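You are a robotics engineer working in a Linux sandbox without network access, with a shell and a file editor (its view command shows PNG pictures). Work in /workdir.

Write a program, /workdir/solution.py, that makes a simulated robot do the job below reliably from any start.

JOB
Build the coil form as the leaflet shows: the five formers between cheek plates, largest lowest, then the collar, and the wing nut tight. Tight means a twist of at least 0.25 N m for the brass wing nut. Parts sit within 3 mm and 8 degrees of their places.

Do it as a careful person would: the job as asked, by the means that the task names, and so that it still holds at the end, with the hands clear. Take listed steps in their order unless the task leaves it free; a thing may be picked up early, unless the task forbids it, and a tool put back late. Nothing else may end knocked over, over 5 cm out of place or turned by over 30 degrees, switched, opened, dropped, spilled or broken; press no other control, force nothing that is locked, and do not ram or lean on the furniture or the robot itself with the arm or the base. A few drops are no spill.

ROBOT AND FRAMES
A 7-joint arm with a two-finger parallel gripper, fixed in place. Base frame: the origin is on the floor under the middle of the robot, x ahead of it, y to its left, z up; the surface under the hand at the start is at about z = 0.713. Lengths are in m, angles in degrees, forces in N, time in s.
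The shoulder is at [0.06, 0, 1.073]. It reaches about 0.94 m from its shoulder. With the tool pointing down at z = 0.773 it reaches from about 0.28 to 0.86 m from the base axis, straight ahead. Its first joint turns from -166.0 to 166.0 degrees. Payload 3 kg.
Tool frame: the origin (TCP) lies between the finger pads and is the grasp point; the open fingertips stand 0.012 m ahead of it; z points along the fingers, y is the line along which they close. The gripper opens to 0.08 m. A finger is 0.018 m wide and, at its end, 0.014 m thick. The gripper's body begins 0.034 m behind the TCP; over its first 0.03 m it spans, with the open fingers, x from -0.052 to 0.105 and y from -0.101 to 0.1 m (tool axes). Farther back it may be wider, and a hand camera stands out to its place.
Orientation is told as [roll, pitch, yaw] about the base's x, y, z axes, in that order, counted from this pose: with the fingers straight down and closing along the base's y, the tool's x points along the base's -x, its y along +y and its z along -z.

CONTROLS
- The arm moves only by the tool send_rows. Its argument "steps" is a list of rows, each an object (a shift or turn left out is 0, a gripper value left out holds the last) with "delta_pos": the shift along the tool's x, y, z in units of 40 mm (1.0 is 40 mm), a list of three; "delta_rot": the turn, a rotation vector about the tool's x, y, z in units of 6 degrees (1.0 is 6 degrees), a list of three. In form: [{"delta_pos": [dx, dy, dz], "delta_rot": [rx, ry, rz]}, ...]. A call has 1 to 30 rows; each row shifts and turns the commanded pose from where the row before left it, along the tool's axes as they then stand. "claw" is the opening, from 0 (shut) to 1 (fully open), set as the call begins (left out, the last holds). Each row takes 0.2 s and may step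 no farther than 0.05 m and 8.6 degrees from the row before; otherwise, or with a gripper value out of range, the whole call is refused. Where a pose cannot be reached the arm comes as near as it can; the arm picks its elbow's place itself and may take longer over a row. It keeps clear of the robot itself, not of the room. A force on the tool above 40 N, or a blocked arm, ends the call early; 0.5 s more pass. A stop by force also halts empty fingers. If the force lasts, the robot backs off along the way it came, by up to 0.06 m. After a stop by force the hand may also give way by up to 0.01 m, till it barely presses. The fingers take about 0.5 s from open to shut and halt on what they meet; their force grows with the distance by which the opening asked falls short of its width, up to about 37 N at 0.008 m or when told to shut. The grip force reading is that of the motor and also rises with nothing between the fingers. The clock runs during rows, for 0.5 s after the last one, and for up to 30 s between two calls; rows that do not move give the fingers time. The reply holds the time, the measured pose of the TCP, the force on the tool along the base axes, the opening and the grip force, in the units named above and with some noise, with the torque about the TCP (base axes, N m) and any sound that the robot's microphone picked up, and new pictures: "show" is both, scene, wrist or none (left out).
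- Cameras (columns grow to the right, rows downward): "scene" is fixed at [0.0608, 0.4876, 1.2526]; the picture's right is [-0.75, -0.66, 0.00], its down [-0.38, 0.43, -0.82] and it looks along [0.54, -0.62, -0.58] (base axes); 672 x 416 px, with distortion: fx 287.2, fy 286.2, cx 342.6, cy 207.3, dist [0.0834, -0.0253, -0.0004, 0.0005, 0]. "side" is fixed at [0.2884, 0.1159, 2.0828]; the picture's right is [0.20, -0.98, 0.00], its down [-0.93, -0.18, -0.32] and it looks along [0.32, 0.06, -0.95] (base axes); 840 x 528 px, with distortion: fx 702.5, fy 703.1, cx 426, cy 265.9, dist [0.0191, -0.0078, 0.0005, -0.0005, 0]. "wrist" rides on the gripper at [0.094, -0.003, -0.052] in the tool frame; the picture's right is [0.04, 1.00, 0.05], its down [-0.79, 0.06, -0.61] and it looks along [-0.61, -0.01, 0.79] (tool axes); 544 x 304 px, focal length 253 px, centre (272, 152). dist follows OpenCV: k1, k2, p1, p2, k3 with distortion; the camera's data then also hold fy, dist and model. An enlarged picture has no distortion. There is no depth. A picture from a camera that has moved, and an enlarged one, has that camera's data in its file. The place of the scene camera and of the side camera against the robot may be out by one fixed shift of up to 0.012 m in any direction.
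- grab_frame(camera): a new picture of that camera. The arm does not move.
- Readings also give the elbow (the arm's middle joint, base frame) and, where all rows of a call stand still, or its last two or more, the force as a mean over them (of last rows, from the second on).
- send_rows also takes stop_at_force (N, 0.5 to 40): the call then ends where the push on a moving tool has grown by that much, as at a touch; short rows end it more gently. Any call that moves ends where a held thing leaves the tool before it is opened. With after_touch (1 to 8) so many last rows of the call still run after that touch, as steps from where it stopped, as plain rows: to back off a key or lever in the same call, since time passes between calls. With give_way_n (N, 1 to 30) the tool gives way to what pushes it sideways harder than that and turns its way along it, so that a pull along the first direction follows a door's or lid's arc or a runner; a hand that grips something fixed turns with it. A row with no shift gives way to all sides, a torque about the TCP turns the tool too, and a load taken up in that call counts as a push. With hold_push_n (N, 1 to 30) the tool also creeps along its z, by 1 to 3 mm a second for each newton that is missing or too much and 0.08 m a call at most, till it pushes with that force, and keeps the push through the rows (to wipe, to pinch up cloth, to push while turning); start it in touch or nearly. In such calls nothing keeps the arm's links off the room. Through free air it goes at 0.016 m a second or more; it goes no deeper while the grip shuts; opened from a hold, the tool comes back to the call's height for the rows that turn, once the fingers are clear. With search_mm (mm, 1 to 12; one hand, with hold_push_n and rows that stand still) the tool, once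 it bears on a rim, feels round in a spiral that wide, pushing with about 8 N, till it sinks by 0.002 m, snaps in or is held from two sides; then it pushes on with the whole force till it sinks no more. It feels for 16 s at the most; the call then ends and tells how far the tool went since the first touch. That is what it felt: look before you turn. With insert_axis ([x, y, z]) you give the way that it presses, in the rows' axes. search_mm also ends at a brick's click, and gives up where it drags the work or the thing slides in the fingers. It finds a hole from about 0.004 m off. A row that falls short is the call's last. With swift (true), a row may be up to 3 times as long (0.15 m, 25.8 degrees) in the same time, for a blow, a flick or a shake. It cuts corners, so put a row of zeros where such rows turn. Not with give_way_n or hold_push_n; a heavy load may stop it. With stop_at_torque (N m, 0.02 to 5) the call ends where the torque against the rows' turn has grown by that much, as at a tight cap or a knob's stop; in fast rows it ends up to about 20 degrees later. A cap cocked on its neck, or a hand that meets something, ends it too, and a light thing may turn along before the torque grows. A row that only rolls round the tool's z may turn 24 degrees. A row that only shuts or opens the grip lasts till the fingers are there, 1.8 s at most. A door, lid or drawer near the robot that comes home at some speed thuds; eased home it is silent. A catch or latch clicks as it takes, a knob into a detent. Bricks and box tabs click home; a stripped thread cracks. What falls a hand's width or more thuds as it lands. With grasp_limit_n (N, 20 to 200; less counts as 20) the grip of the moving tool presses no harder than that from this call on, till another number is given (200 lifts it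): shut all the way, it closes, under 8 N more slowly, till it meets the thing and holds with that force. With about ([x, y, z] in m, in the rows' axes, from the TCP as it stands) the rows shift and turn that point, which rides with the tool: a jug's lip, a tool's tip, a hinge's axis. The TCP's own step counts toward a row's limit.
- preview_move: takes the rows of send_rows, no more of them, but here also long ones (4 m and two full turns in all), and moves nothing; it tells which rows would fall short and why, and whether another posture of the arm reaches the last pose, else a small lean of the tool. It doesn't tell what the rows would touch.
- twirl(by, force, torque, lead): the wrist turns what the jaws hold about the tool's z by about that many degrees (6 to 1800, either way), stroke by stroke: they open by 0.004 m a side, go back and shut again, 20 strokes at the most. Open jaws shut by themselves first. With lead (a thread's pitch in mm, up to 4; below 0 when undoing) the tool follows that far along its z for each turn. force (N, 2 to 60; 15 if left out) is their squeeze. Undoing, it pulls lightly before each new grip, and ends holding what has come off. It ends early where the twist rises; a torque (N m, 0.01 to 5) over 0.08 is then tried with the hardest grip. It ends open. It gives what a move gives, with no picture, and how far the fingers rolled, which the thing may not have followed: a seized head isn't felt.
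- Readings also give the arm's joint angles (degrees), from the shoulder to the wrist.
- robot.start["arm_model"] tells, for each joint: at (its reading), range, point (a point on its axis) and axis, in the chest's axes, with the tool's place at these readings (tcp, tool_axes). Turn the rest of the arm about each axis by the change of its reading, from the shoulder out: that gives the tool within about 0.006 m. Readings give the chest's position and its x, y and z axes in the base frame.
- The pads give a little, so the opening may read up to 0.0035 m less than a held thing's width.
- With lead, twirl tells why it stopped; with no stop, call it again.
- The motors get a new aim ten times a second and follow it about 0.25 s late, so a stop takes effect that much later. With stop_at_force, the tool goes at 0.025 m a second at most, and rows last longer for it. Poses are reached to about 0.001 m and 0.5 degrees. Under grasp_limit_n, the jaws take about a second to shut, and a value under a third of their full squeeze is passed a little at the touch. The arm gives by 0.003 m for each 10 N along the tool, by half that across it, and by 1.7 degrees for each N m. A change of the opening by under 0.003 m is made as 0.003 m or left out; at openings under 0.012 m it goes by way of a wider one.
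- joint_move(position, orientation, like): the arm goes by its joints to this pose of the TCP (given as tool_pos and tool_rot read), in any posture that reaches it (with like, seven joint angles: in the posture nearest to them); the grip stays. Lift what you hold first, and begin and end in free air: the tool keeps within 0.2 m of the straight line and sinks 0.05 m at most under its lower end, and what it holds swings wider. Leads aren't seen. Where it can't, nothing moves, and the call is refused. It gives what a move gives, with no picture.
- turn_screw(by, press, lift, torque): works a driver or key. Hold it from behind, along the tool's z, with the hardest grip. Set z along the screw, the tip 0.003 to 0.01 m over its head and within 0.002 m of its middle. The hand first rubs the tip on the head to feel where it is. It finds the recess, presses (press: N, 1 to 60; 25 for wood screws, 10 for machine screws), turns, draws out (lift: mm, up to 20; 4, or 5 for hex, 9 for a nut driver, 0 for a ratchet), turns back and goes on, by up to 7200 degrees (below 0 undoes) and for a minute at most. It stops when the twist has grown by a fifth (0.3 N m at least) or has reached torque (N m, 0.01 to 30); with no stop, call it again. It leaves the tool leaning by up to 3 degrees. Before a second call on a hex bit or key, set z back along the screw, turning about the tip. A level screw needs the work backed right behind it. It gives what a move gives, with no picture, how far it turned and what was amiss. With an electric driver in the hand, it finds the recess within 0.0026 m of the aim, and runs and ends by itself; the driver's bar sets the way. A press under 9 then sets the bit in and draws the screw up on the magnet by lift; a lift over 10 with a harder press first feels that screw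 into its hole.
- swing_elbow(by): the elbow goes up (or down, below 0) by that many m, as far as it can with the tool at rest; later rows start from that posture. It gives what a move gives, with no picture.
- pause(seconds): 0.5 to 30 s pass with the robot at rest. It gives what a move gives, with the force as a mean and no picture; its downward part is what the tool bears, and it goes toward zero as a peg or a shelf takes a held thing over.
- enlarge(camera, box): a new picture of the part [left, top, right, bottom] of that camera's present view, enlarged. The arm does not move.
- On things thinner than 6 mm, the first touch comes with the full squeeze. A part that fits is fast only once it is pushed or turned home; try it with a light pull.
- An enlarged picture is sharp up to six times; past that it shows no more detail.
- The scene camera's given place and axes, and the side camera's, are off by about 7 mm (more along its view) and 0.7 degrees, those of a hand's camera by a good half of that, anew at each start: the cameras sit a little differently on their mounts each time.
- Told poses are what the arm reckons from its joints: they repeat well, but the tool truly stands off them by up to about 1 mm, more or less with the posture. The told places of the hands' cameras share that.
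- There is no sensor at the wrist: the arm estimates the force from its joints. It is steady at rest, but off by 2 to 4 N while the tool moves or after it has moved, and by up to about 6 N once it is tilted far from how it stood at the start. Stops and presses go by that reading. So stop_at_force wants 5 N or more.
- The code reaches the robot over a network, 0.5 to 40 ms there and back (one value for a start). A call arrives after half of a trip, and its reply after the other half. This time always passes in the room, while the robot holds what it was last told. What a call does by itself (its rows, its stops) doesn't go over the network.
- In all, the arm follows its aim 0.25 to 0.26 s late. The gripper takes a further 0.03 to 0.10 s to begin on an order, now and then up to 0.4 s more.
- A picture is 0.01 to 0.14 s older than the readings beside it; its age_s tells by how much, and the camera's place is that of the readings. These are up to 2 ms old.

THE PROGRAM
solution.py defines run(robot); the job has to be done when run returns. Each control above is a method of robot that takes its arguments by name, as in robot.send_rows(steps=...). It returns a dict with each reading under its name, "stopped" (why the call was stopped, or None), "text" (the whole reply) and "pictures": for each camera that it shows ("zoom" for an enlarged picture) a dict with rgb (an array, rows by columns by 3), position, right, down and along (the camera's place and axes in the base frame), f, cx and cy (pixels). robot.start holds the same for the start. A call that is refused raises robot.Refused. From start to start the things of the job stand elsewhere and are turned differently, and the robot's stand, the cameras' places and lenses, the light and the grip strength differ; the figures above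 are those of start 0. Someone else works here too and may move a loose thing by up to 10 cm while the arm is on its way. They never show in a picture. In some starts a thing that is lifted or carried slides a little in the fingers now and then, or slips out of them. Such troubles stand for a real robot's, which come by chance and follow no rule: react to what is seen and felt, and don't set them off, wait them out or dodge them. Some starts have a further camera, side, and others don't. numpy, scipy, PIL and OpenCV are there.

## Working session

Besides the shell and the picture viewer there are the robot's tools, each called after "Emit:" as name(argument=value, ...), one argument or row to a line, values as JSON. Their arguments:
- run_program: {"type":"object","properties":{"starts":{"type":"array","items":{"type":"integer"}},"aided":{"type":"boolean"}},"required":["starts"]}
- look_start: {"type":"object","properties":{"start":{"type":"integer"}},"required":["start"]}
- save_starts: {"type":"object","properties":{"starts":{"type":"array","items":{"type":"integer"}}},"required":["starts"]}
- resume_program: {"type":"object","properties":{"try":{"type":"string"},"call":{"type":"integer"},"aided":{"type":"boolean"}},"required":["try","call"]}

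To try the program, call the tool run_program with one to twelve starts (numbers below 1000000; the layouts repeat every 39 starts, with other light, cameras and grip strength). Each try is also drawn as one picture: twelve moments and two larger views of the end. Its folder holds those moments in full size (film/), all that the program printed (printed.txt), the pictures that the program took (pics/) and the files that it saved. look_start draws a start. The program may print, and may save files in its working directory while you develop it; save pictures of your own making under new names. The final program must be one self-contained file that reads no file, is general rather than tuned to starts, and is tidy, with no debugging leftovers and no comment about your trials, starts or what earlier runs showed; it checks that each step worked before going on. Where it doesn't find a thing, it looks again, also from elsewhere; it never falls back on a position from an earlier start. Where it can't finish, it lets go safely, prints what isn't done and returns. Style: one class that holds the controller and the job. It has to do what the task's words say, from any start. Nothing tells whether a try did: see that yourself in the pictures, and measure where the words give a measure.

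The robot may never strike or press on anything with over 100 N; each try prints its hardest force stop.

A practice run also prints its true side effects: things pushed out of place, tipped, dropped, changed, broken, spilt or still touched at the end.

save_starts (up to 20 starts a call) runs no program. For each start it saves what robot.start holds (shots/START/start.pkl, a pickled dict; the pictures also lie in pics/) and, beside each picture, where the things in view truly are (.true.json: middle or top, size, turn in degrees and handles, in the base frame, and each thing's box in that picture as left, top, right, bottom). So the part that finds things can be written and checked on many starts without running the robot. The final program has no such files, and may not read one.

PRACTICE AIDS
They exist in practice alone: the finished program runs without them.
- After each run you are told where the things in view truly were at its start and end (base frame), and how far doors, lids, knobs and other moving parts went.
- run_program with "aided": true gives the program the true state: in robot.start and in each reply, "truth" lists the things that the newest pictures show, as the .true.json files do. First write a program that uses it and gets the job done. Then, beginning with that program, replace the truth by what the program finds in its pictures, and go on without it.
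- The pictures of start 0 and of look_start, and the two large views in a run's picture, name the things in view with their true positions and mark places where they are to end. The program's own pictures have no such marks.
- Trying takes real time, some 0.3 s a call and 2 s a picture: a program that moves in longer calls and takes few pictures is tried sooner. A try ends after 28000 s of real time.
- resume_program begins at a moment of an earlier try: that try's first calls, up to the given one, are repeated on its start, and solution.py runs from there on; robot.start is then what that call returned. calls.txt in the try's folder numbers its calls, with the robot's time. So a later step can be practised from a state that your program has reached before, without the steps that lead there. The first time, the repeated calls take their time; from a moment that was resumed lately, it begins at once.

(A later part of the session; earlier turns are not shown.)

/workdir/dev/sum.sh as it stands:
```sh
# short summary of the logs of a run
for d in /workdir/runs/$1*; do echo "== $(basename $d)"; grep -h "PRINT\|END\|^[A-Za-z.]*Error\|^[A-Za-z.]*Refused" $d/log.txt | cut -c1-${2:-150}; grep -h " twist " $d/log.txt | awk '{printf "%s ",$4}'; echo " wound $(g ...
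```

Emit:
run_program(
  starts=[82,87,93,111,106,89,92,80,90,116],
  aided=true,
)

```text
start 82: the program ran to its end; ended at 1028 s after 737 calls; force stops 0; side effects: none; picture: runs/015_start82/film.png
truly, at the start (base frame, m): former arbor middle [0.524, 0.469, 0.777], turned -129.0 degrees; brown cheek plate middle [0.188, 0.669, 0.721], turned 139.0 degrees; red coil former middle [0.664, 0.32, 0.717], turned 157.0 degrees; brown cheek plate middle [0.252, 0.618, 0.721], turned 158.0 degrees; yellow coil former middle [0.753, 0.333, 0.717], turned 108.0 degrees; brown cheek plate middle [0.324, 0.566, 0.721], turned -43.0 degrees; green coil former middle [0.686, 0.416, 0.717], turned 88.0 degrees; brown cheek plate middle [0.268, 0.77, 0.721], turned 159.0 degrees; blue coil former middle [0.662, 0.229, 0.717], turned 108.0 degrees; brown cheek plate middle [0.338, 0.727, 0.721], turned -15.0 degrees; white coil former middle [0.608, 0.378, 0.717], turned 122.0 degrees; brown cheek plate middle [0.404, 0.675, 0.721], turned -36.0 degrees; clamp collar middle [0.581, 0.273, 0.715], turned -134.0 degrees; brass wing nut middle [0.609, 0.2, 0.719], turned -103.0 degrees; former board middle [0.678, 0.319, 0.705], turned -48.0 degrees; cheek board middle [0.296, 0.672, 0.71], turned -37.0 degrees
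truly, at the end (base frame, m): former arbor middle [0.524, 0.469, 0.777], turned -129.0 degrees; brown cheek plate middle [0.524, 0.469, 0.772], turned -130.0 degrees; red coil former middle [0.524, 0.469, 0.743], turned -130.0 degrees; brown cheek plate middle [0.524, 0.469, 0.791], turned 50.0 degrees; yellow coil former middle [0.524, 0.469, 0.763], turned -130.0 degrees; brown cheek plate middle [0.523, 0.469, 0.734], turned -130.0 degrees; green coil former middle [0.524, 0.47, 0.782], turned -130.0 degrees; brown cheek plate middle [0.524, 0.469, 0.753], turned -130.0 degrees; blue coil former middle [0.523, 0.469, 0.801], turned 50.0 degrees; brown cheek plate middle [0.523, 0.469, 0.811], turned 50.0 degrees; white coil former middle [0.524, 0.469, 0.82], turned -130.0 degrees; brown cheek plate middle [0.523, 0.469, 0.83], turned 49.0 degrees; clamp collar middle [0.523, 0.469, 0.838], turned -37.0 degrees; brass wing nut middle [0.524, 0.469, 0.855], turned 145.0 degrees; former board middle [0.676, 0.318, 0.705], turned -48.0 degrees; cheek board middle [0.296, 0.672, 0.71], turned -37.0 degrees
Trying again: the top of the white former is not where it was seen.
Trying again: the white former is not where it was.

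start 87: the program ran to its end; ended at 785 s after 725 calls; force stops 0; side effects: form board a is still touched; picture: runs/015_start87/film.png
truly, at the start (base frame, m): former arbor middle [0.35, 0.504, 0.791], turned -75.0 degrees; brown cheek plate middle [0.074, 0.747, 0.738], turned -67.0 degrees; red coil former middle [0.541, 0.326, 0.735], turned -22.0 degrees; brown cheek plate middle [0.124, 0.672, 0.738], turned 134.0 degrees; yellow coil former middle [0.656, 0.305, 0.735], turned -144.0 degrees; brown cheek plate middle [0.168, 0.598, 0.738], turned -30.0 degrees; green coil former middle [0.542, 0.419, 0.735], turned -75.0 degrees; brown cheek plate middle [0.2, 0.814, 0.738], turned -83.0 degrees; blue coil former middle [0.59, 0.251, 0.735], turned -148.0 degrees; brown cheek plate middle [0.245, 0.741, 0.738], turned -72.0 degrees; white coil former middle [0.478, 0.349, 0.735], turned 35.0 degrees; brown cheek plate middle [0.29, 0.672, 0.738], turned 97.0 degrees; clamp collar middle [0.464, 0.258, 0.733], turned 137.0 degrees; brass wing nut middle [0.478, 0.224, 0.737], turned -8.0 degrees; former board middle [0.564, 0.325, 0.724], turned -40.0 degrees
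truly, at the end (base frame, m): former arbor middle [0.35, 0.504, 0.791], turned -75.0 degrees; brown cheek plate middle [0.35, 0.504, 0.751], turned 105.0 degrees; red coil former middle [0.35, 0.504, 0.76], turned -75.0 degrees; brown cheek plate middle [0.349, 0.504, 0.824], turned 105.0 degrees; yellow coil former middle [0.35, 0.504, 0.778], turned -75.0 degrees; brown cheek plate middle [0.35, 0.505, 0.806], turned -75.0 degrees; green coil former middle [0.35, 0.504, 0.796], turned -75.0 degrees; brown cheek plate middle [0.35, 0.504, 0.842], turned 105.0 degrees; blue coil former middle [0.349, 0.504, 0.815], turned -75.0 degrees; brown cheek plate middle [0.35, 0.505, 0.787], turned 105.0 degrees; white coil former middle [0.35, 0.504, 0.833], turned 104.0 degrees; brown cheek plate middle [0.349, 0.504, 0.769], turned 105.0 degrees; clamp collar middle [0.349, 0.504, 0.85], turned 126.0 degrees; brass wing nut middle [0.251, 0.598, 0.728], turned 49.0 degrees; cheek board middle [0.18, 0.707, 0.728], turned -59.0 degrees; fan motor base middle [0.327, 0.606, 0.429], turned -8.0 degrees
Trying again: the wing nut slipped out of the fingers.
Trying again: the fingers landed on something beside the wing nut.
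Trying again: the fingers landed on something beside the wing nut.
Trying again: the fingers landed on something beside the wing nut.
Trying again: the fingers landed on something beside the wing nut.
CRASH

start 93: the program ran to its end; ended at 244 s after 221 calls; force stops 0; side effects: form board a is still touched; picture: runs/015_start93/film.png
truly, at the start (base frame, m): former arbor middle [0.496, 0.498, 0.772], turned -161.0 degrees; brown cheek plate middle [0.199, 0.674, 0.723], turned 137.0 degrees; red coil former middle [0.611, 0.261, 0.718], turned 119.0 degrees; brown cheek plate middle [0.259, 0.607, 0.723], turned 163.0 degrees; yellow coil former middle [0.757, 0.276, 0.718], turned -99.0 degrees; brown cheek plate middle [0.318, 0.547, 0.723], turned 126.0 degrees; green coil former middle [0.664, 0.391, 0.718], turned 124.0 degrees; brown cheek plate middle [0.313, 0.775, 0.723], turned -66.0 degrees; blue coil former middle [0.636, 0.211, 0.718], turned 142.0 degrees; brown cheek plate middle [0.37, 0.712, 0.723], turned 133.0 degrees; white coil former middle [0.601, 0.336, 0.718], turned 174.0 degrees; brown cheek plate middle [0.424, 0.641, 0.723], turned 135.0 degrees; clamp collar middle [0.555, 0.286, 0.717], turned 174.0 degrees; brass wing nut middle [0.581, 0.201, 0.72], turned -140.0 degrees
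truly, at the end (base frame, m): former arbor middle [0.496, 0.498, 0.772], turned -161.0 degrees; brown cheek plate middle [0.199, 0.674, 0.723], turned 137.0 degrees; red coil former middle [0.496, 0.498, 0.742], turned 18.0 degrees; brown cheek plate middle [0.259, 0.607, 0.723], turned 163.0 degrees; yellow coil former middle [0.757, 0.276, 0.718], turned -99.0 degrees; brown cheek plate middle [0.497, 0.498, 0.733], turned -161.0 degrees; green coil former middle [0.664, 0.391, 0.718], turned 124.0 degrees; brown cheek plate middle [0.313, 0.775, 0.723], turned -66.0 degrees; blue coil former middle [0.636, 0.211, 0.718], turned 142.0 degrees; brown cheek plate middle [0.37, 0.712, 0.723], turned 133.0 degrees; white coil former middle [0.601, 0.336, 0.718], turned 174.0 degrees; brown cheek plate middle [0.424, 0.641, 0.723], turned 135.0 degrees; clamp collar middle [0.555, 0.286, 0.717], turned 174.0 degrees; brass wing nut middle [0.582, 0.202, 0.72], turned -140.0 degrees; cheek board middle [0.315, 0.66, 0.712], turned -48.0 degrees
Trying again: the fingers landed on something beside the cheek plate.
Trying again: the fingers landed on something beside the cheek plate.
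Trying again: the fingers landed on something beside the cheek plate.
Trying again: the fingers landed on something beside the cheek plate.
Trying again: the fingers landed on something beside the cheek plate.
CRASH

start 111: the program ran to its end; ended at 684 s after 550 calls; force stops 0; side effects: form nut is still touched; picture: runs/015_start111/film.png
truly, at the start (base frame, m): former arbor middle [0.507, 0.408, 0.796], turned -91.0 degrees; brown cheek plate middle [0.408, 0.733, 0.738], turned -101.0 degrees; red coil former middle [0.512, 0.137, 0.735], turned -49.0 degrees; brown cheek plate middle [0.383, 0.646, 0.738], turned 104.0 degrees; yellow coil former middle [0.611, 0.061, 0.735], turned 15.0 degrees; brown cheek plate middle [0.375, 0.552, 0.738], turned 87.0 degrees; green coil former middle [0.605, 0.24, 0.735], turned 114.0 degrees; brown cheek plate middle [0.534, 0.706, 0.738], turned -104.0 degrees; blue coil former middle [0.509, 0.027, 0.735], turned 128.0 degrees; brown cheek plate middle [0.517, 0.624, 0.738], turned -94.0 degrees; white coil former middle [0.458, 0.217, 0.735], turned -85.0 degrees; brown cheek plate middle [0.5, 0.529, 0.738], turned -111.0 degrees; clamp collar middle [0.393, 0.173, 0.733], turned 1.0 degrees; brass wing nut middle [0.411, 0.087, 0.739], turned -107.0 degrees
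truly, at the end (base frame, m): former arbor middle [0.507, 0.408, 0.796], turned -91.0 degrees; brown cheek plate middle [0.507, 0.408, 0.831], turned 88.0 degrees; red coil former middle [0.507, 0.407, 0.762], turned -92.0 degrees; brown cheek plate middle [0.507, 0.408, 0.752], turned -92.0 degrees; yellow coil former middle [0.507, 0.408, 0.782], turned 88.0 degrees; brown cheek plate middle [0.507, 0.408, 0.772], turned -92.0 degrees; green coil former middle [0.506, 0.407, 0.801], turned 88.0 degrees; brown cheek plate middle [0.507, 0.407, 0.85], turned 89.0 degrees; blue coil former middle [0.507, 0.407, 0.821], turned 89.0 degrees; brown cheek plate middle [0.507, 0.408, 0.811], turned 89.0 degrees; white coil former middle [0.507, 0.408, 0.84], turned -92.0 degrees; brown cheek plate middle [0.507, 0.408, 0.792], turned 88.0 degrees; clamp collar middle [0.507, 0.408, 0.859], turned 70.0 degrees; brass wing nut middle [0.507, 0.408, 0.91], turned -32.0 degrees; cheek board middle [0.454, 0.632, 0.727], turned -100.0 degrees; former board middle [0.53, 0.13, 0.723], turned -80.0 degrees
Trying again: the cheek plate is not where it was.
Trying again: the wing nut is not seen in the fingers.
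Trying again: the wing nut is not seen in the fingers.
Trying again: the wing nut is not seen in the fingers.
Trying again: the wing nut is not seen in the fingers.
Trying again: the wing nut is not seen in the fingers.
CRASH

start 106: the program ran to its end; ended at 949 s after 667 calls; force stops 0; side effects: none; picture: runs/015_start106/film.png
truly, at the start (base frame, m): former arbor middle [0.523, 0.519, 0.781], turned 41.0 degrees; brown cheek plate middle [0.152, 0.741, 0.725], turned 164.0 degrees; red coil former middle [0.748, 0.295, 0.72], turned 117.0 degrees; brown cheek plate middle [0.218, 0.682, 0.725], turned 137.0 degrees; yellow coil former middle [0.646, 0.337, 0.72], turned -94.0 degrees; brown cheek plate middle [0.265, 0.627, 0.725], turned 142.0 degrees; green coil former middle [0.71, 0.422, 0.72], turned 122.0 degrees; brown cheek plate middle [0.255, 0.837, 0.725], turned -30.0 degrees; blue coil former middle [0.675, 0.223, 0.72], turned -34.0 degrees; brown cheek plate middle [0.312, 0.778, 0.725], turned 136.0 degrees; white coil former middle [0.591, 0.41, 0.72], turned 88.0 degrees; brown cheek plate middle [0.373, 0.722, 0.725], turned 139.0 degrees; clamp collar middle [0.582, 0.299, 0.719], turned -9.0 degrees; brass wing nut middle [0.589, 0.227, 0.724], turned -73.0 degrees
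truly, at the end (base frame, m): former arbor middle [0.523, 0.519, 0.781], turned 41.0 degrees; brown cheek plate middle [0.524, 0.519, 0.757], turned 40.0 degrees; red coil former middle [0.524, 0.52, 0.747], turned 40.0 degrees; brown cheek plate middle [0.524, 0.519, 0.834], turned 40.0 degrees; yellow coil former middle [0.524, 0.519, 0.767], turned 40.0 degrees; brown cheek plate middle [0.523, 0.52, 0.815], turned 40.0 degrees; green coil former middle [0.524, 0.519, 0.786], turned 41.0 degrees; brown cheek plate middle [0.524, 0.519, 0.796], turned -139.0 degrees; blue coil former middle [0.523, 0.519, 0.805], turned 40.0 degrees; brown cheek plate middle [0.524, 0.519, 0.776], turned 40.0 degrees; white coil former middle [0.523, 0.519, 0.824], turned -140.0 degrees; brown cheek plate middle [0.523, 0.519, 0.738], turned 41.0 degrees; clamp collar middle [0.524, 0.519, 0.842], turned 73.0 degrees; brass wing nut middle [0.523, 0.519, 0.859], turned 23.0 degrees; former board middle [0.667, 0.335, 0.709], turned -60.0 degrees; coil form leaflet middle [0.789, 0.655, 0.836], turned -49.0 degrees
Trying again: the fingers did not close on the cheek plate.
Trying again: the cheek plate is not where it was.
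Trying again: the cheek plate is not seen in the fingers.
Trying again: the cheek plate slipped out of the fingers.
Trying again: the collar slipped out of the fingers.
Trying again: the wing nut did not take the thread.

start 89: the program ran to its end; ended at 836 s after 572 calls; force stops 0; side effects: none; picture: runs/015_start89/film.png
truly, at the start (base frame, m): former arbor middle [0.498, 0.455, 0.793], turned 62.0 degrees; brown cheek plate middle [0.194, 0.631, 0.733], turned 156.0 degrees; red coil former middle [0.636, 0.273, 0.729], turned 126.0 degrees; brown cheek plate middle [0.268, 0.589, 0.733], turned -29.0 degrees; yellow coil former middle [0.769, 0.318, 0.729], turned -88.0 degrees; brown cheek plate middle [0.34, 0.547, 0.733], turned 155.0 degrees; green coil former middle [0.631, 0.377, 0.729], turned 97.0 degrees; brown cheek plate middle [0.261, 0.739, 0.733], turned 161.0 degrees; blue coil former middle [0.682, 0.2, 0.729], turned 40.0 degrees; brown cheek plate middle [0.332, 0.7, 0.733], turned 161.0 degrees; white coil former middle [0.574, 0.291, 0.729], turned 142.0 degrees; brown cheek plate middle [0.401, 0.661, 0.733], turned 164.0 degrees; clamp collar middle [0.564, 0.202, 0.727], turned 2.0 degrees; brass wing nut middle [0.631, 0.189, 0.733], turned -71.0 degrees; cheek board middle [0.298, 0.645, 0.721], turned -29.0 degrees
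truly, at the end (base frame, m): former arbor middle [0.498, 0.455, 0.793], turned 62.0 degrees; brown cheek plate middle [0.498, 0.454, 0.748], turned 61.0 degrees; red coil former middle [0.498, 0.455, 0.758], turned 61.0 degrees; brown cheek plate middle [0.498, 0.455, 0.788], turned -119.0 degrees; yellow coil former middle [0.497, 0.455, 0.778], turned 60.0 degrees; brown cheek plate middle [0.497, 0.455, 0.768], turned 60.0 degrees; green coil former middle [0.498, 0.455, 0.799], turned 61.0 degrees; brown cheek plate middle [0.498, 0.455, 0.809], turned -119.0 degrees; blue coil former middle [0.498, 0.455, 0.819], turned 61.0 degrees; brown cheek plate middle [0.498, 0.455, 0.849], turned -120.0 degrees; white coil former middle [0.498, 0.455, 0.839], turned 59.0 degrees; brown cheek plate middle [0.498, 0.455, 0.829], turned -120.0 degrees; clamp collar middle [0.498, 0.455, 0.858], turned 37.0 degrees; brass wing nut middle [0.498, 0.455, 0.876], turned -130.0 degrees; former board middle [0.659, 0.279, 0.717], turned -37.0 degrees; cheek board middle [0.298, 0.645, 0.721], turned -29.0 degrees
Trying again: the wing nut is not seen on the stud.

start 92: the program ran to its end; ended at 857 s after 586 calls; force stops 0; side effects: none; picture: runs/015_start92/film.png
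truly, at the start (base frame, m): former arbor middle [0.373, 0.527, 0.792], turned 112.0 degrees; brown cheek plate middle [0.018, 0.469, 0.737], turned 25.0 degrees; red coil former middle [0.646, 0.458, 0.732], turned -40.0 degrees; brown cheek plate middle [0.106, 0.469, 0.737], turned -160.0 degrees; yellow coil former middle [0.698, 0.573, 0.732], turned 30.0 degrees; brown cheek plate middle [0.195, 0.475, 0.737], turned -2.0 degrees; green coil former middle [0.554, 0.588, 0.732], turned -4.0 degrees; brown cheek plate middle [0.007, 0.598, 0.737], turned -176.0 degrees; blue coil former middle [0.714, 0.442, 0.732], turned 145.0 degrees; brown cheek plate middle [0.095, 0.605, 0.737], turned 16.0 degrees; white coil former middle [0.55, 0.488, 0.732], turned 177.0 degrees; brown cheek plate middle [0.184, 0.609, 0.737], turned 16.0 degrees; clamp collar middle [0.567, 0.381, 0.73], turned -84.0 degrees; brass wing nut middle [0.675, 0.364, 0.736], turned 72.0 degrees; cheek board middle [0.102, 0.538, 0.725], turned 2.0 degrees
truly, at the end (base frame, m): former arbor middle [0.373, 0.527, 0.792], turned 112.0 degrees; brown cheek plate middle [0.373, 0.527, 0.826], turned -69.0 degrees; red coil former middle [0.373, 0.527, 0.759], turned 112.0 degrees; brown cheek plate middle [0.373, 0.527, 0.845], turned 111.0 degrees; yellow coil former middle [0.373, 0.527, 0.778], turned 112.0 degrees; brown cheek plate middle [0.373, 0.527, 0.807], turned -67.0 degrees; green coil former middle [0.373, 0.527, 0.797], turned 112.0 degrees; brown cheek plate middle [0.373, 0.527, 0.749], turned 112.0 degrees; blue coil former middle [0.373, 0.527, 0.816], turned 112.0 degrees; brown cheek plate middle [0.374, 0.527, 0.788], turned -68.0 degrees; white coil former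 middle [0.373, 0.527, 0.836], turned 111.0 degrees; brown cheek plate middle [0.373, 0.527, 0.768], turned -68.0 degrees; clamp collar middle [0.373, 0.526, 0.853], turned 3.0 degrees; brass wing nut middle [0.373, 0.527, 0.87], turned -25.0 degrees; former board middle [0.632, 0.501, 0.72], turned -2.0 degrees; cheek board middle [0.102, 0.538, 0.725], turned 2.0 degrees
Trying again: the arbor was not seen where it stood.
Trying again: the top of the yellow former is not where it was seen.

start 80: the program ran to its end; ended at 765 s after 561 calls; force stops 0; side effects: none; picture: runs/015_start80/film.png
truly, at the start (base frame, m): former arbor middle [0.352, 0.357, 0.782], turned -48.0 degrees; brown cheek plate middle [0.084, 0.595, 0.731], turned -41.0 degrees; red coil former middle [0.673, 0.196, 0.727], turned 174.0 degrees; brown cheek plate middle [0.154, 0.532, 0.731], turned -74.0 degrees; yellow coil former middle [0.5, 0.193, 0.727], turned 130.0 degrees; brown cheek plate middle [0.215, 0.475, 0.731], turned 137.0 degrees; green coil former middle [0.572, 0.301, 0.727], turned 133.0 degrees; brown cheek plate middle [0.185, 0.693, 0.731], turned -37.0 degrees; blue coil former middle [0.535, 0.133, 0.727], turned 40.0 degrees; brown cheek plate middle [0.244, 0.632, 0.731], turned 139.0 degrees; white coil former middle [0.498, 0.262, 0.727], turned -29.0 degrees; brown cheek plate middle [0.305, 0.574, 0.731], turned -72.0 degrees; clamp collar middle [0.403, 0.226, 0.726], turned 154.0 degrees; brass wing nut middle [0.468, 0.126, 0.731], turned -95.0 degrees; former board middle [0.545, 0.209, 0.716], turned -63.0 degrees
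truly, at the end (base frame, m): former arbor middle [0.353, 0.357, 0.782], turned -48.0 degrees; brown cheek plate middle [0.353, 0.357, 0.742], turned -48.0 degrees; red coil former middle [0.353, 0.358, 0.751], turned -48.0 degrees; brown cheek plate middle [0.353, 0.357, 0.796], turned -48.0 degrees; yellow coil former middle [0.353, 0.357, 0.769], turned 131.0 degrees; brown cheek plate middle [0.353, 0.358, 0.814], turned 132.0 degrees; green coil former middle [0.353, 0.357, 0.787], turned 132.0 degrees; brown cheek plate middle [0.353, 0.357, 0.832], turned 129.0 degrees; blue coil former middle [0.353, 0.358, 0.805], turned 132.0 degrees; brown cheek plate middle [0.353, 0.357, 0.76], turned 131.0 degrees; white coil former middle [0.353, 0.358, 0.823], turned -48.0 degrees; brown cheek plate middle [0.353, 0.358, 0.778], turned -48.0 degrees; clamp collar middle [0.352, 0.357, 0.84], turned -151.0 degrees; brass wing nut middle [0.353, 0.357, 0.855], turned 138.0 degrees; former board middle [0.545, 0.209, 0.716], turned -63.0 degrees; cheek board middle [0.199, 0.585, 0.72], turned -44.0 degrees

start 90: the program ran to its end; ended at 949 s after 689 calls; force stops 1, the hardest at 46 N; side effects: none; picture: runs/015_start90/film.png
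truly, at the start (base frame, m): former arbor middle [0.552, 0.551, 0.788], turned -147.0 degrees; brown cheek plate middle [0.172, 0.678, 0.738], turned 138.0 degrees; red coil former middle [0.786, 0.39, 0.733], turned -178.0 degrees; brown cheek plate middle [0.252, 0.629, 0.738], turned 149.0 degrees; yellow coil former middle [0.652, 0.354, 0.733], turned 77.0 degrees; brown cheek plate middle [0.336, 0.581, 0.738], turned 149.0 degrees; green coil former middle [0.681, 0.479, 0.733], turned -17.0 degrees; brown cheek plate middle [0.238, 0.785, 0.738], turned -45.0 degrees; blue coil former middle [0.692, 0.296, 0.733], turned 115.0 degrees; brown cheek plate middle [0.323, 0.736, 0.738], turned 161.0 degrees; white coil former middle [0.617, 0.407, 0.733], turned 130.0 degrees; brown cheek plate middle [0.404, 0.689, 0.738], turned -44.0 degrees; clamp collar middle [0.55, 0.376, 0.732], turned -144.0 degrees; brass wing nut middle [0.631, 0.273, 0.735], turned -151.0 degrees; former board middle [0.681, 0.38, 0.722], turned -56.0 degrees
truly, at the end (base frame, m): former arbor middle [0.552, 0.551, 0.788], turned -147.0 degrees; brown cheek plate middle [0.552, 0.551, 0.802], turned -147.0 degrees; red coil former middle [0.552, 0.551, 0.757], turned -146.0 degrees; brown cheek plate middle [0.552, 0.551, 0.784], turned 33.0 degrees; yellow coil former middle [0.552, 0.551, 0.775], turned -147.0 degrees; brown cheek plate middle [0.552, 0.551, 0.766], turned 33.0 degrees; green coil former middle [0.551, 0.551, 0.793], turned 33.0 degrees; brown cheek plate middle [0.552, 0.551, 0.748], turned 33.0 degrees; blue coil former middle [0.552, 0.551, 0.811], turned -147.0 degrees; brown cheek plate middle [0.552, 0.551, 0.838], turned 33.0 degrees; white coil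 former middle [0.552, 0.551, 0.829], turned -147.0 degrees; brown cheek plate middle [0.552, 0.551, 0.82], turned -147.0 degrees; clamp collar middle [0.552, 0.551, 0.846], turned -36.0 degrees; brass wing nut middle [0.552, 0.551, 0.861], turned 126.0 degrees; former board middle [0.681, 0.38, 0.722], turned -56.0 degrees; coil form leaflet middle [0.748, 0.753, 0.843], turned -41.0 degrees
Trying again: the cheek plate slipped out of the fingers.
Trying again: the green former did not go over the post.
Trying again: the cheek plate slipped out of the fingers.
Trying again: the white former is not where it was.
Trying again: the fingers did not close on the collar.
Trying again: the wing nut slipped out of the fingers.
Trying again: the wing nut is not where it was.

start 116: the program ran to its end; ended at 974 s after 617 calls; force stops 0; side effects: none; picture: runs/015_start116/film.png
truly, at the start (base frame, m): former arbor middle [0.538, 0.544, 0.789], turned 138.0 degrees; brown cheek plate middle [0.205, 0.721, 0.733], turned -81.0 degrees; red coil former middle [0.827, 0.318, 0.728], turned -170.0 degrees; brown cheek plate middle [0.24, 0.647, 0.733], turned 95.0 degrees; yellow coil former middle [0.72, 0.292, 0.728], turned 110.0 degrees; brown cheek plate middle [0.283, 0.57, 0.733], turned -65.0 degrees; green coil former middle [0.683, 0.397, 0.728], turned -38.0 degrees; brown cheek plate middle [0.321, 0.784, 0.733], turned 117.0 degrees; blue coil former middle [0.767, 0.227, 0.728], turned -75.0 degrees; brown cheek plate middle [0.354, 0.702, 0.733], turned 117.0 degrees; white coil former middle [0.647, 0.276, 0.728], turned -176.0 degrees; brown cheek plate middle [0.398, 0.626, 0.733], turned 125.0 degrees; clamp collar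 middle [0.639, 0.205, 0.726], turned -39.0 degrees; brass wing nut middle [0.691, 0.165, 0.732], turned -23.0 degrees; cheek board middle [0.3, 0.673, 0.721], turned -64.0 degrees; former board middle [0.736, 0.286, 0.716], turned -31.0 degrees
truly, at the end (base frame, m): former arbor middle [0.539, 0.544, 0.789], turned 138.0 degrees; brown cheek plate middle [0.539, 0.544, 0.824], turned 136.0 degrees; red coil former middle [0.539, 0.544, 0.755], turned 137.0 degrees; brown cheek plate middle [0.539, 0.544, 0.804], turned -43.0 degrees; yellow coil former middle [0.539, 0.544, 0.775], turned 137.0 degrees; brown cheek plate middle [0.539, 0.544, 0.785], turned -43.0 degrees; green coil former middle [0.539, 0.544, 0.794], turned -43.0 degrees; brown cheek plate middle [0.539, 0.544, 0.843], turned 137.0 degrees; blue coil former middle [0.539, 0.544, 0.814], turned 137.0 degrees; brown cheek plate middle [0.539, 0.544, 0.745], turned 137.0 degrees; white coil former middle [0.539, 0.544, 0.833], turned -44.0 degrees; brown cheek plate middle [0.538, 0.544, 0.765], turned 138.0 degrees; clamp collar middle [0.539, 0.544, 0.852], turned 60.0 degrees; brass wing nut middle [0.539, 0.544, 0.869], turned 64.0 degrees; cheek board middle [0.3, 0.673, 0.721], turned -64.0 degrees; coil form leaflet middle [0.8, 0.706, 0.836], turned -43.0 degrees
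Trying again: the arm fell short of its aim.
Trying again: the arm fell short of its aim.
```

```bash
cd /workdir; sed -i 's/CAL\\|PRINT\\|END\\|WOUND\\|drag\\|Error/PRINT\\|END\\|^[A-Za-z.]*Error\\|^[A-Za-z.]*Refused/; s/echo; done/echo " wound $(grep -c WOUND $d\/log.txt)"; done/' dev/sum.sh; sh dev/sum.sh 015
```

```text
== 015_start106
168 173 PRINT Trying again: the fingers did not close on the cheek plate.
174 178 PRINT Trying again: the cheek plate is not where it was.
263 306 PRINT Trying again: the cheek plate is not seen in the fingers.
435 549 PRINT Trying again: the cheek plate slipped out of the fingers.
489 620 PRINT Trying again: the collar slipped out of the fingers.
561 742 PRINT Trying again: the wing nut did not take the thread.
667 949 END 13 real 1203 cpu 43
0.14 0.28 0.24 0.34 0.38 0.65 0.57  wound 0
== 015_start111
291 332 PRINT Trying again: the cheek plate is not where it was.
498 650 PRINT Trying again: the wing nut is not seen in the fingers.
508 657 PRINT Trying again: the wing nut is not seen in the fingers.
518 663 PRINT Trying again: the wing nut is not seen in the fingers.
528 670 PRINT Trying again: the wing nut is not seen in the fingers.
538 676 PRINT Trying again: the wing nut is not seen in the fingers.
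RuntimeError: the wing nut is not seen in the fingers
550 684 END 12 real 711 cpu 43
 wound 0
== 015_start116
142 157 PRINT Trying again: the arm fell short of its aim.
162 206 PRINT Trying again: the arm fell short of its aim.
617 974 END 13 real 1173 cpu 40
0.17 0.24 0.41 0.2 0.56 0.45 0.54  wound 1
== 015_start80
561 765 END 13 real 1036 cpu 38
0.31 0.31 0.29 0.41 0.31 0.31 0.4 0.34 0.52 0.34 0.34 0.32 0.37 0.45 0.42 0.76  wound 0
== 015_start82
374 494 PRINT Trying again: the top of the white former is not where it was seen.
380 501 PRINT Trying again: the white former is not where it was.
737 1028 END 13 real 1461 cpu 54
-0.18 -0.07 0.05 0.11 0.14 0.2 0.07 0.01 -0.12 -0.03 0.19 0.14 0.17 0.26 0.03 -0.11 0.0 0.06 0.09 0.11 0.26 0.16 0.13 0.22 0.04 0.1 0.14 0.1 -0.03 -0.1 -0.12 -0.02 0.07 -0.02 -0.08 0.06 0.16 0.11 0.14 0.11 0.04 0.06 0.12 0.19 0.26 0.28 0.25 0.25 -0.11 0.12 0.44 0.64 0.61  wound 0
== 015_start87
516 626 PRINT Trying again: the wing nut slipped out of the fingers.
684 709 PRINT Trying again: the fingers landed on something beside the wing nut.
693 727 PRINT Trying again: the fingers landed on something beside the wing nut.
702 745 PRINT Trying again: the fingers landed on something beside the wing nut.
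713 765 PRINT Trying again: the fingers landed on something beside the wing nut.
RuntimeError: the fingers landed on something beside the wing nut
725 785 END 12 real 845 cpu 87
 wound 0
== 015_start89
533 751 PRINT Trying again: the wing nut is not seen on the stud.
572 836 END 13 real 1069 cpu 39
0.41 0.6 0.72  wound 0
== 015_start90
82 72 PRINT Trying again: the cheek plate slipped out of the fingers.
289 342 PRINT Trying again: the green former did not go over the post.
377 459 PRINT Trying again: the cheek plate slipped out of the fingers.
425 528 PRINT Trying again: the white former is not where it was.
496 630 PRINT Trying again: the fingers did not close on the collar.
538 694 PRINT Trying again: the wing nut slipped out of the fingers.
573 720 PRINT Trying again: the wing nut is not where it was.
689 949 END 13 real 1176 cpu 51
0.37 0.56 0.54 0.83  wound 0
== 015_start92
92 84 PRINT Trying again: the arbor was not seen where it stood.
196 221 PRINT Trying again: the top of the yellow former is not where it was seen.
586 857 END 13 real 1167 cpu 40
0.39 0.23 0.43 0.35 0.42 0.56 0.42 0.52  wound 4
== 015_start93
162 162 PRINT Trying again: the fingers landed on something beside the cheek plate.
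175 180 PRINT Trying again: the fingers landed on something beside the cheek plate.
186 195 PRINT Trying again: the fingers landed on something beside the cheek plate.
196 210 PRINT Trying again: the fingers landed on something beside the cheek plate.
209 228 PRINT Trying again: the fingers landed on something beside the cheek plate.
RuntimeError: the fingers landed on something beside the cheek plate
221 244 END 2 real 247 cpu 25
 wound 1
```

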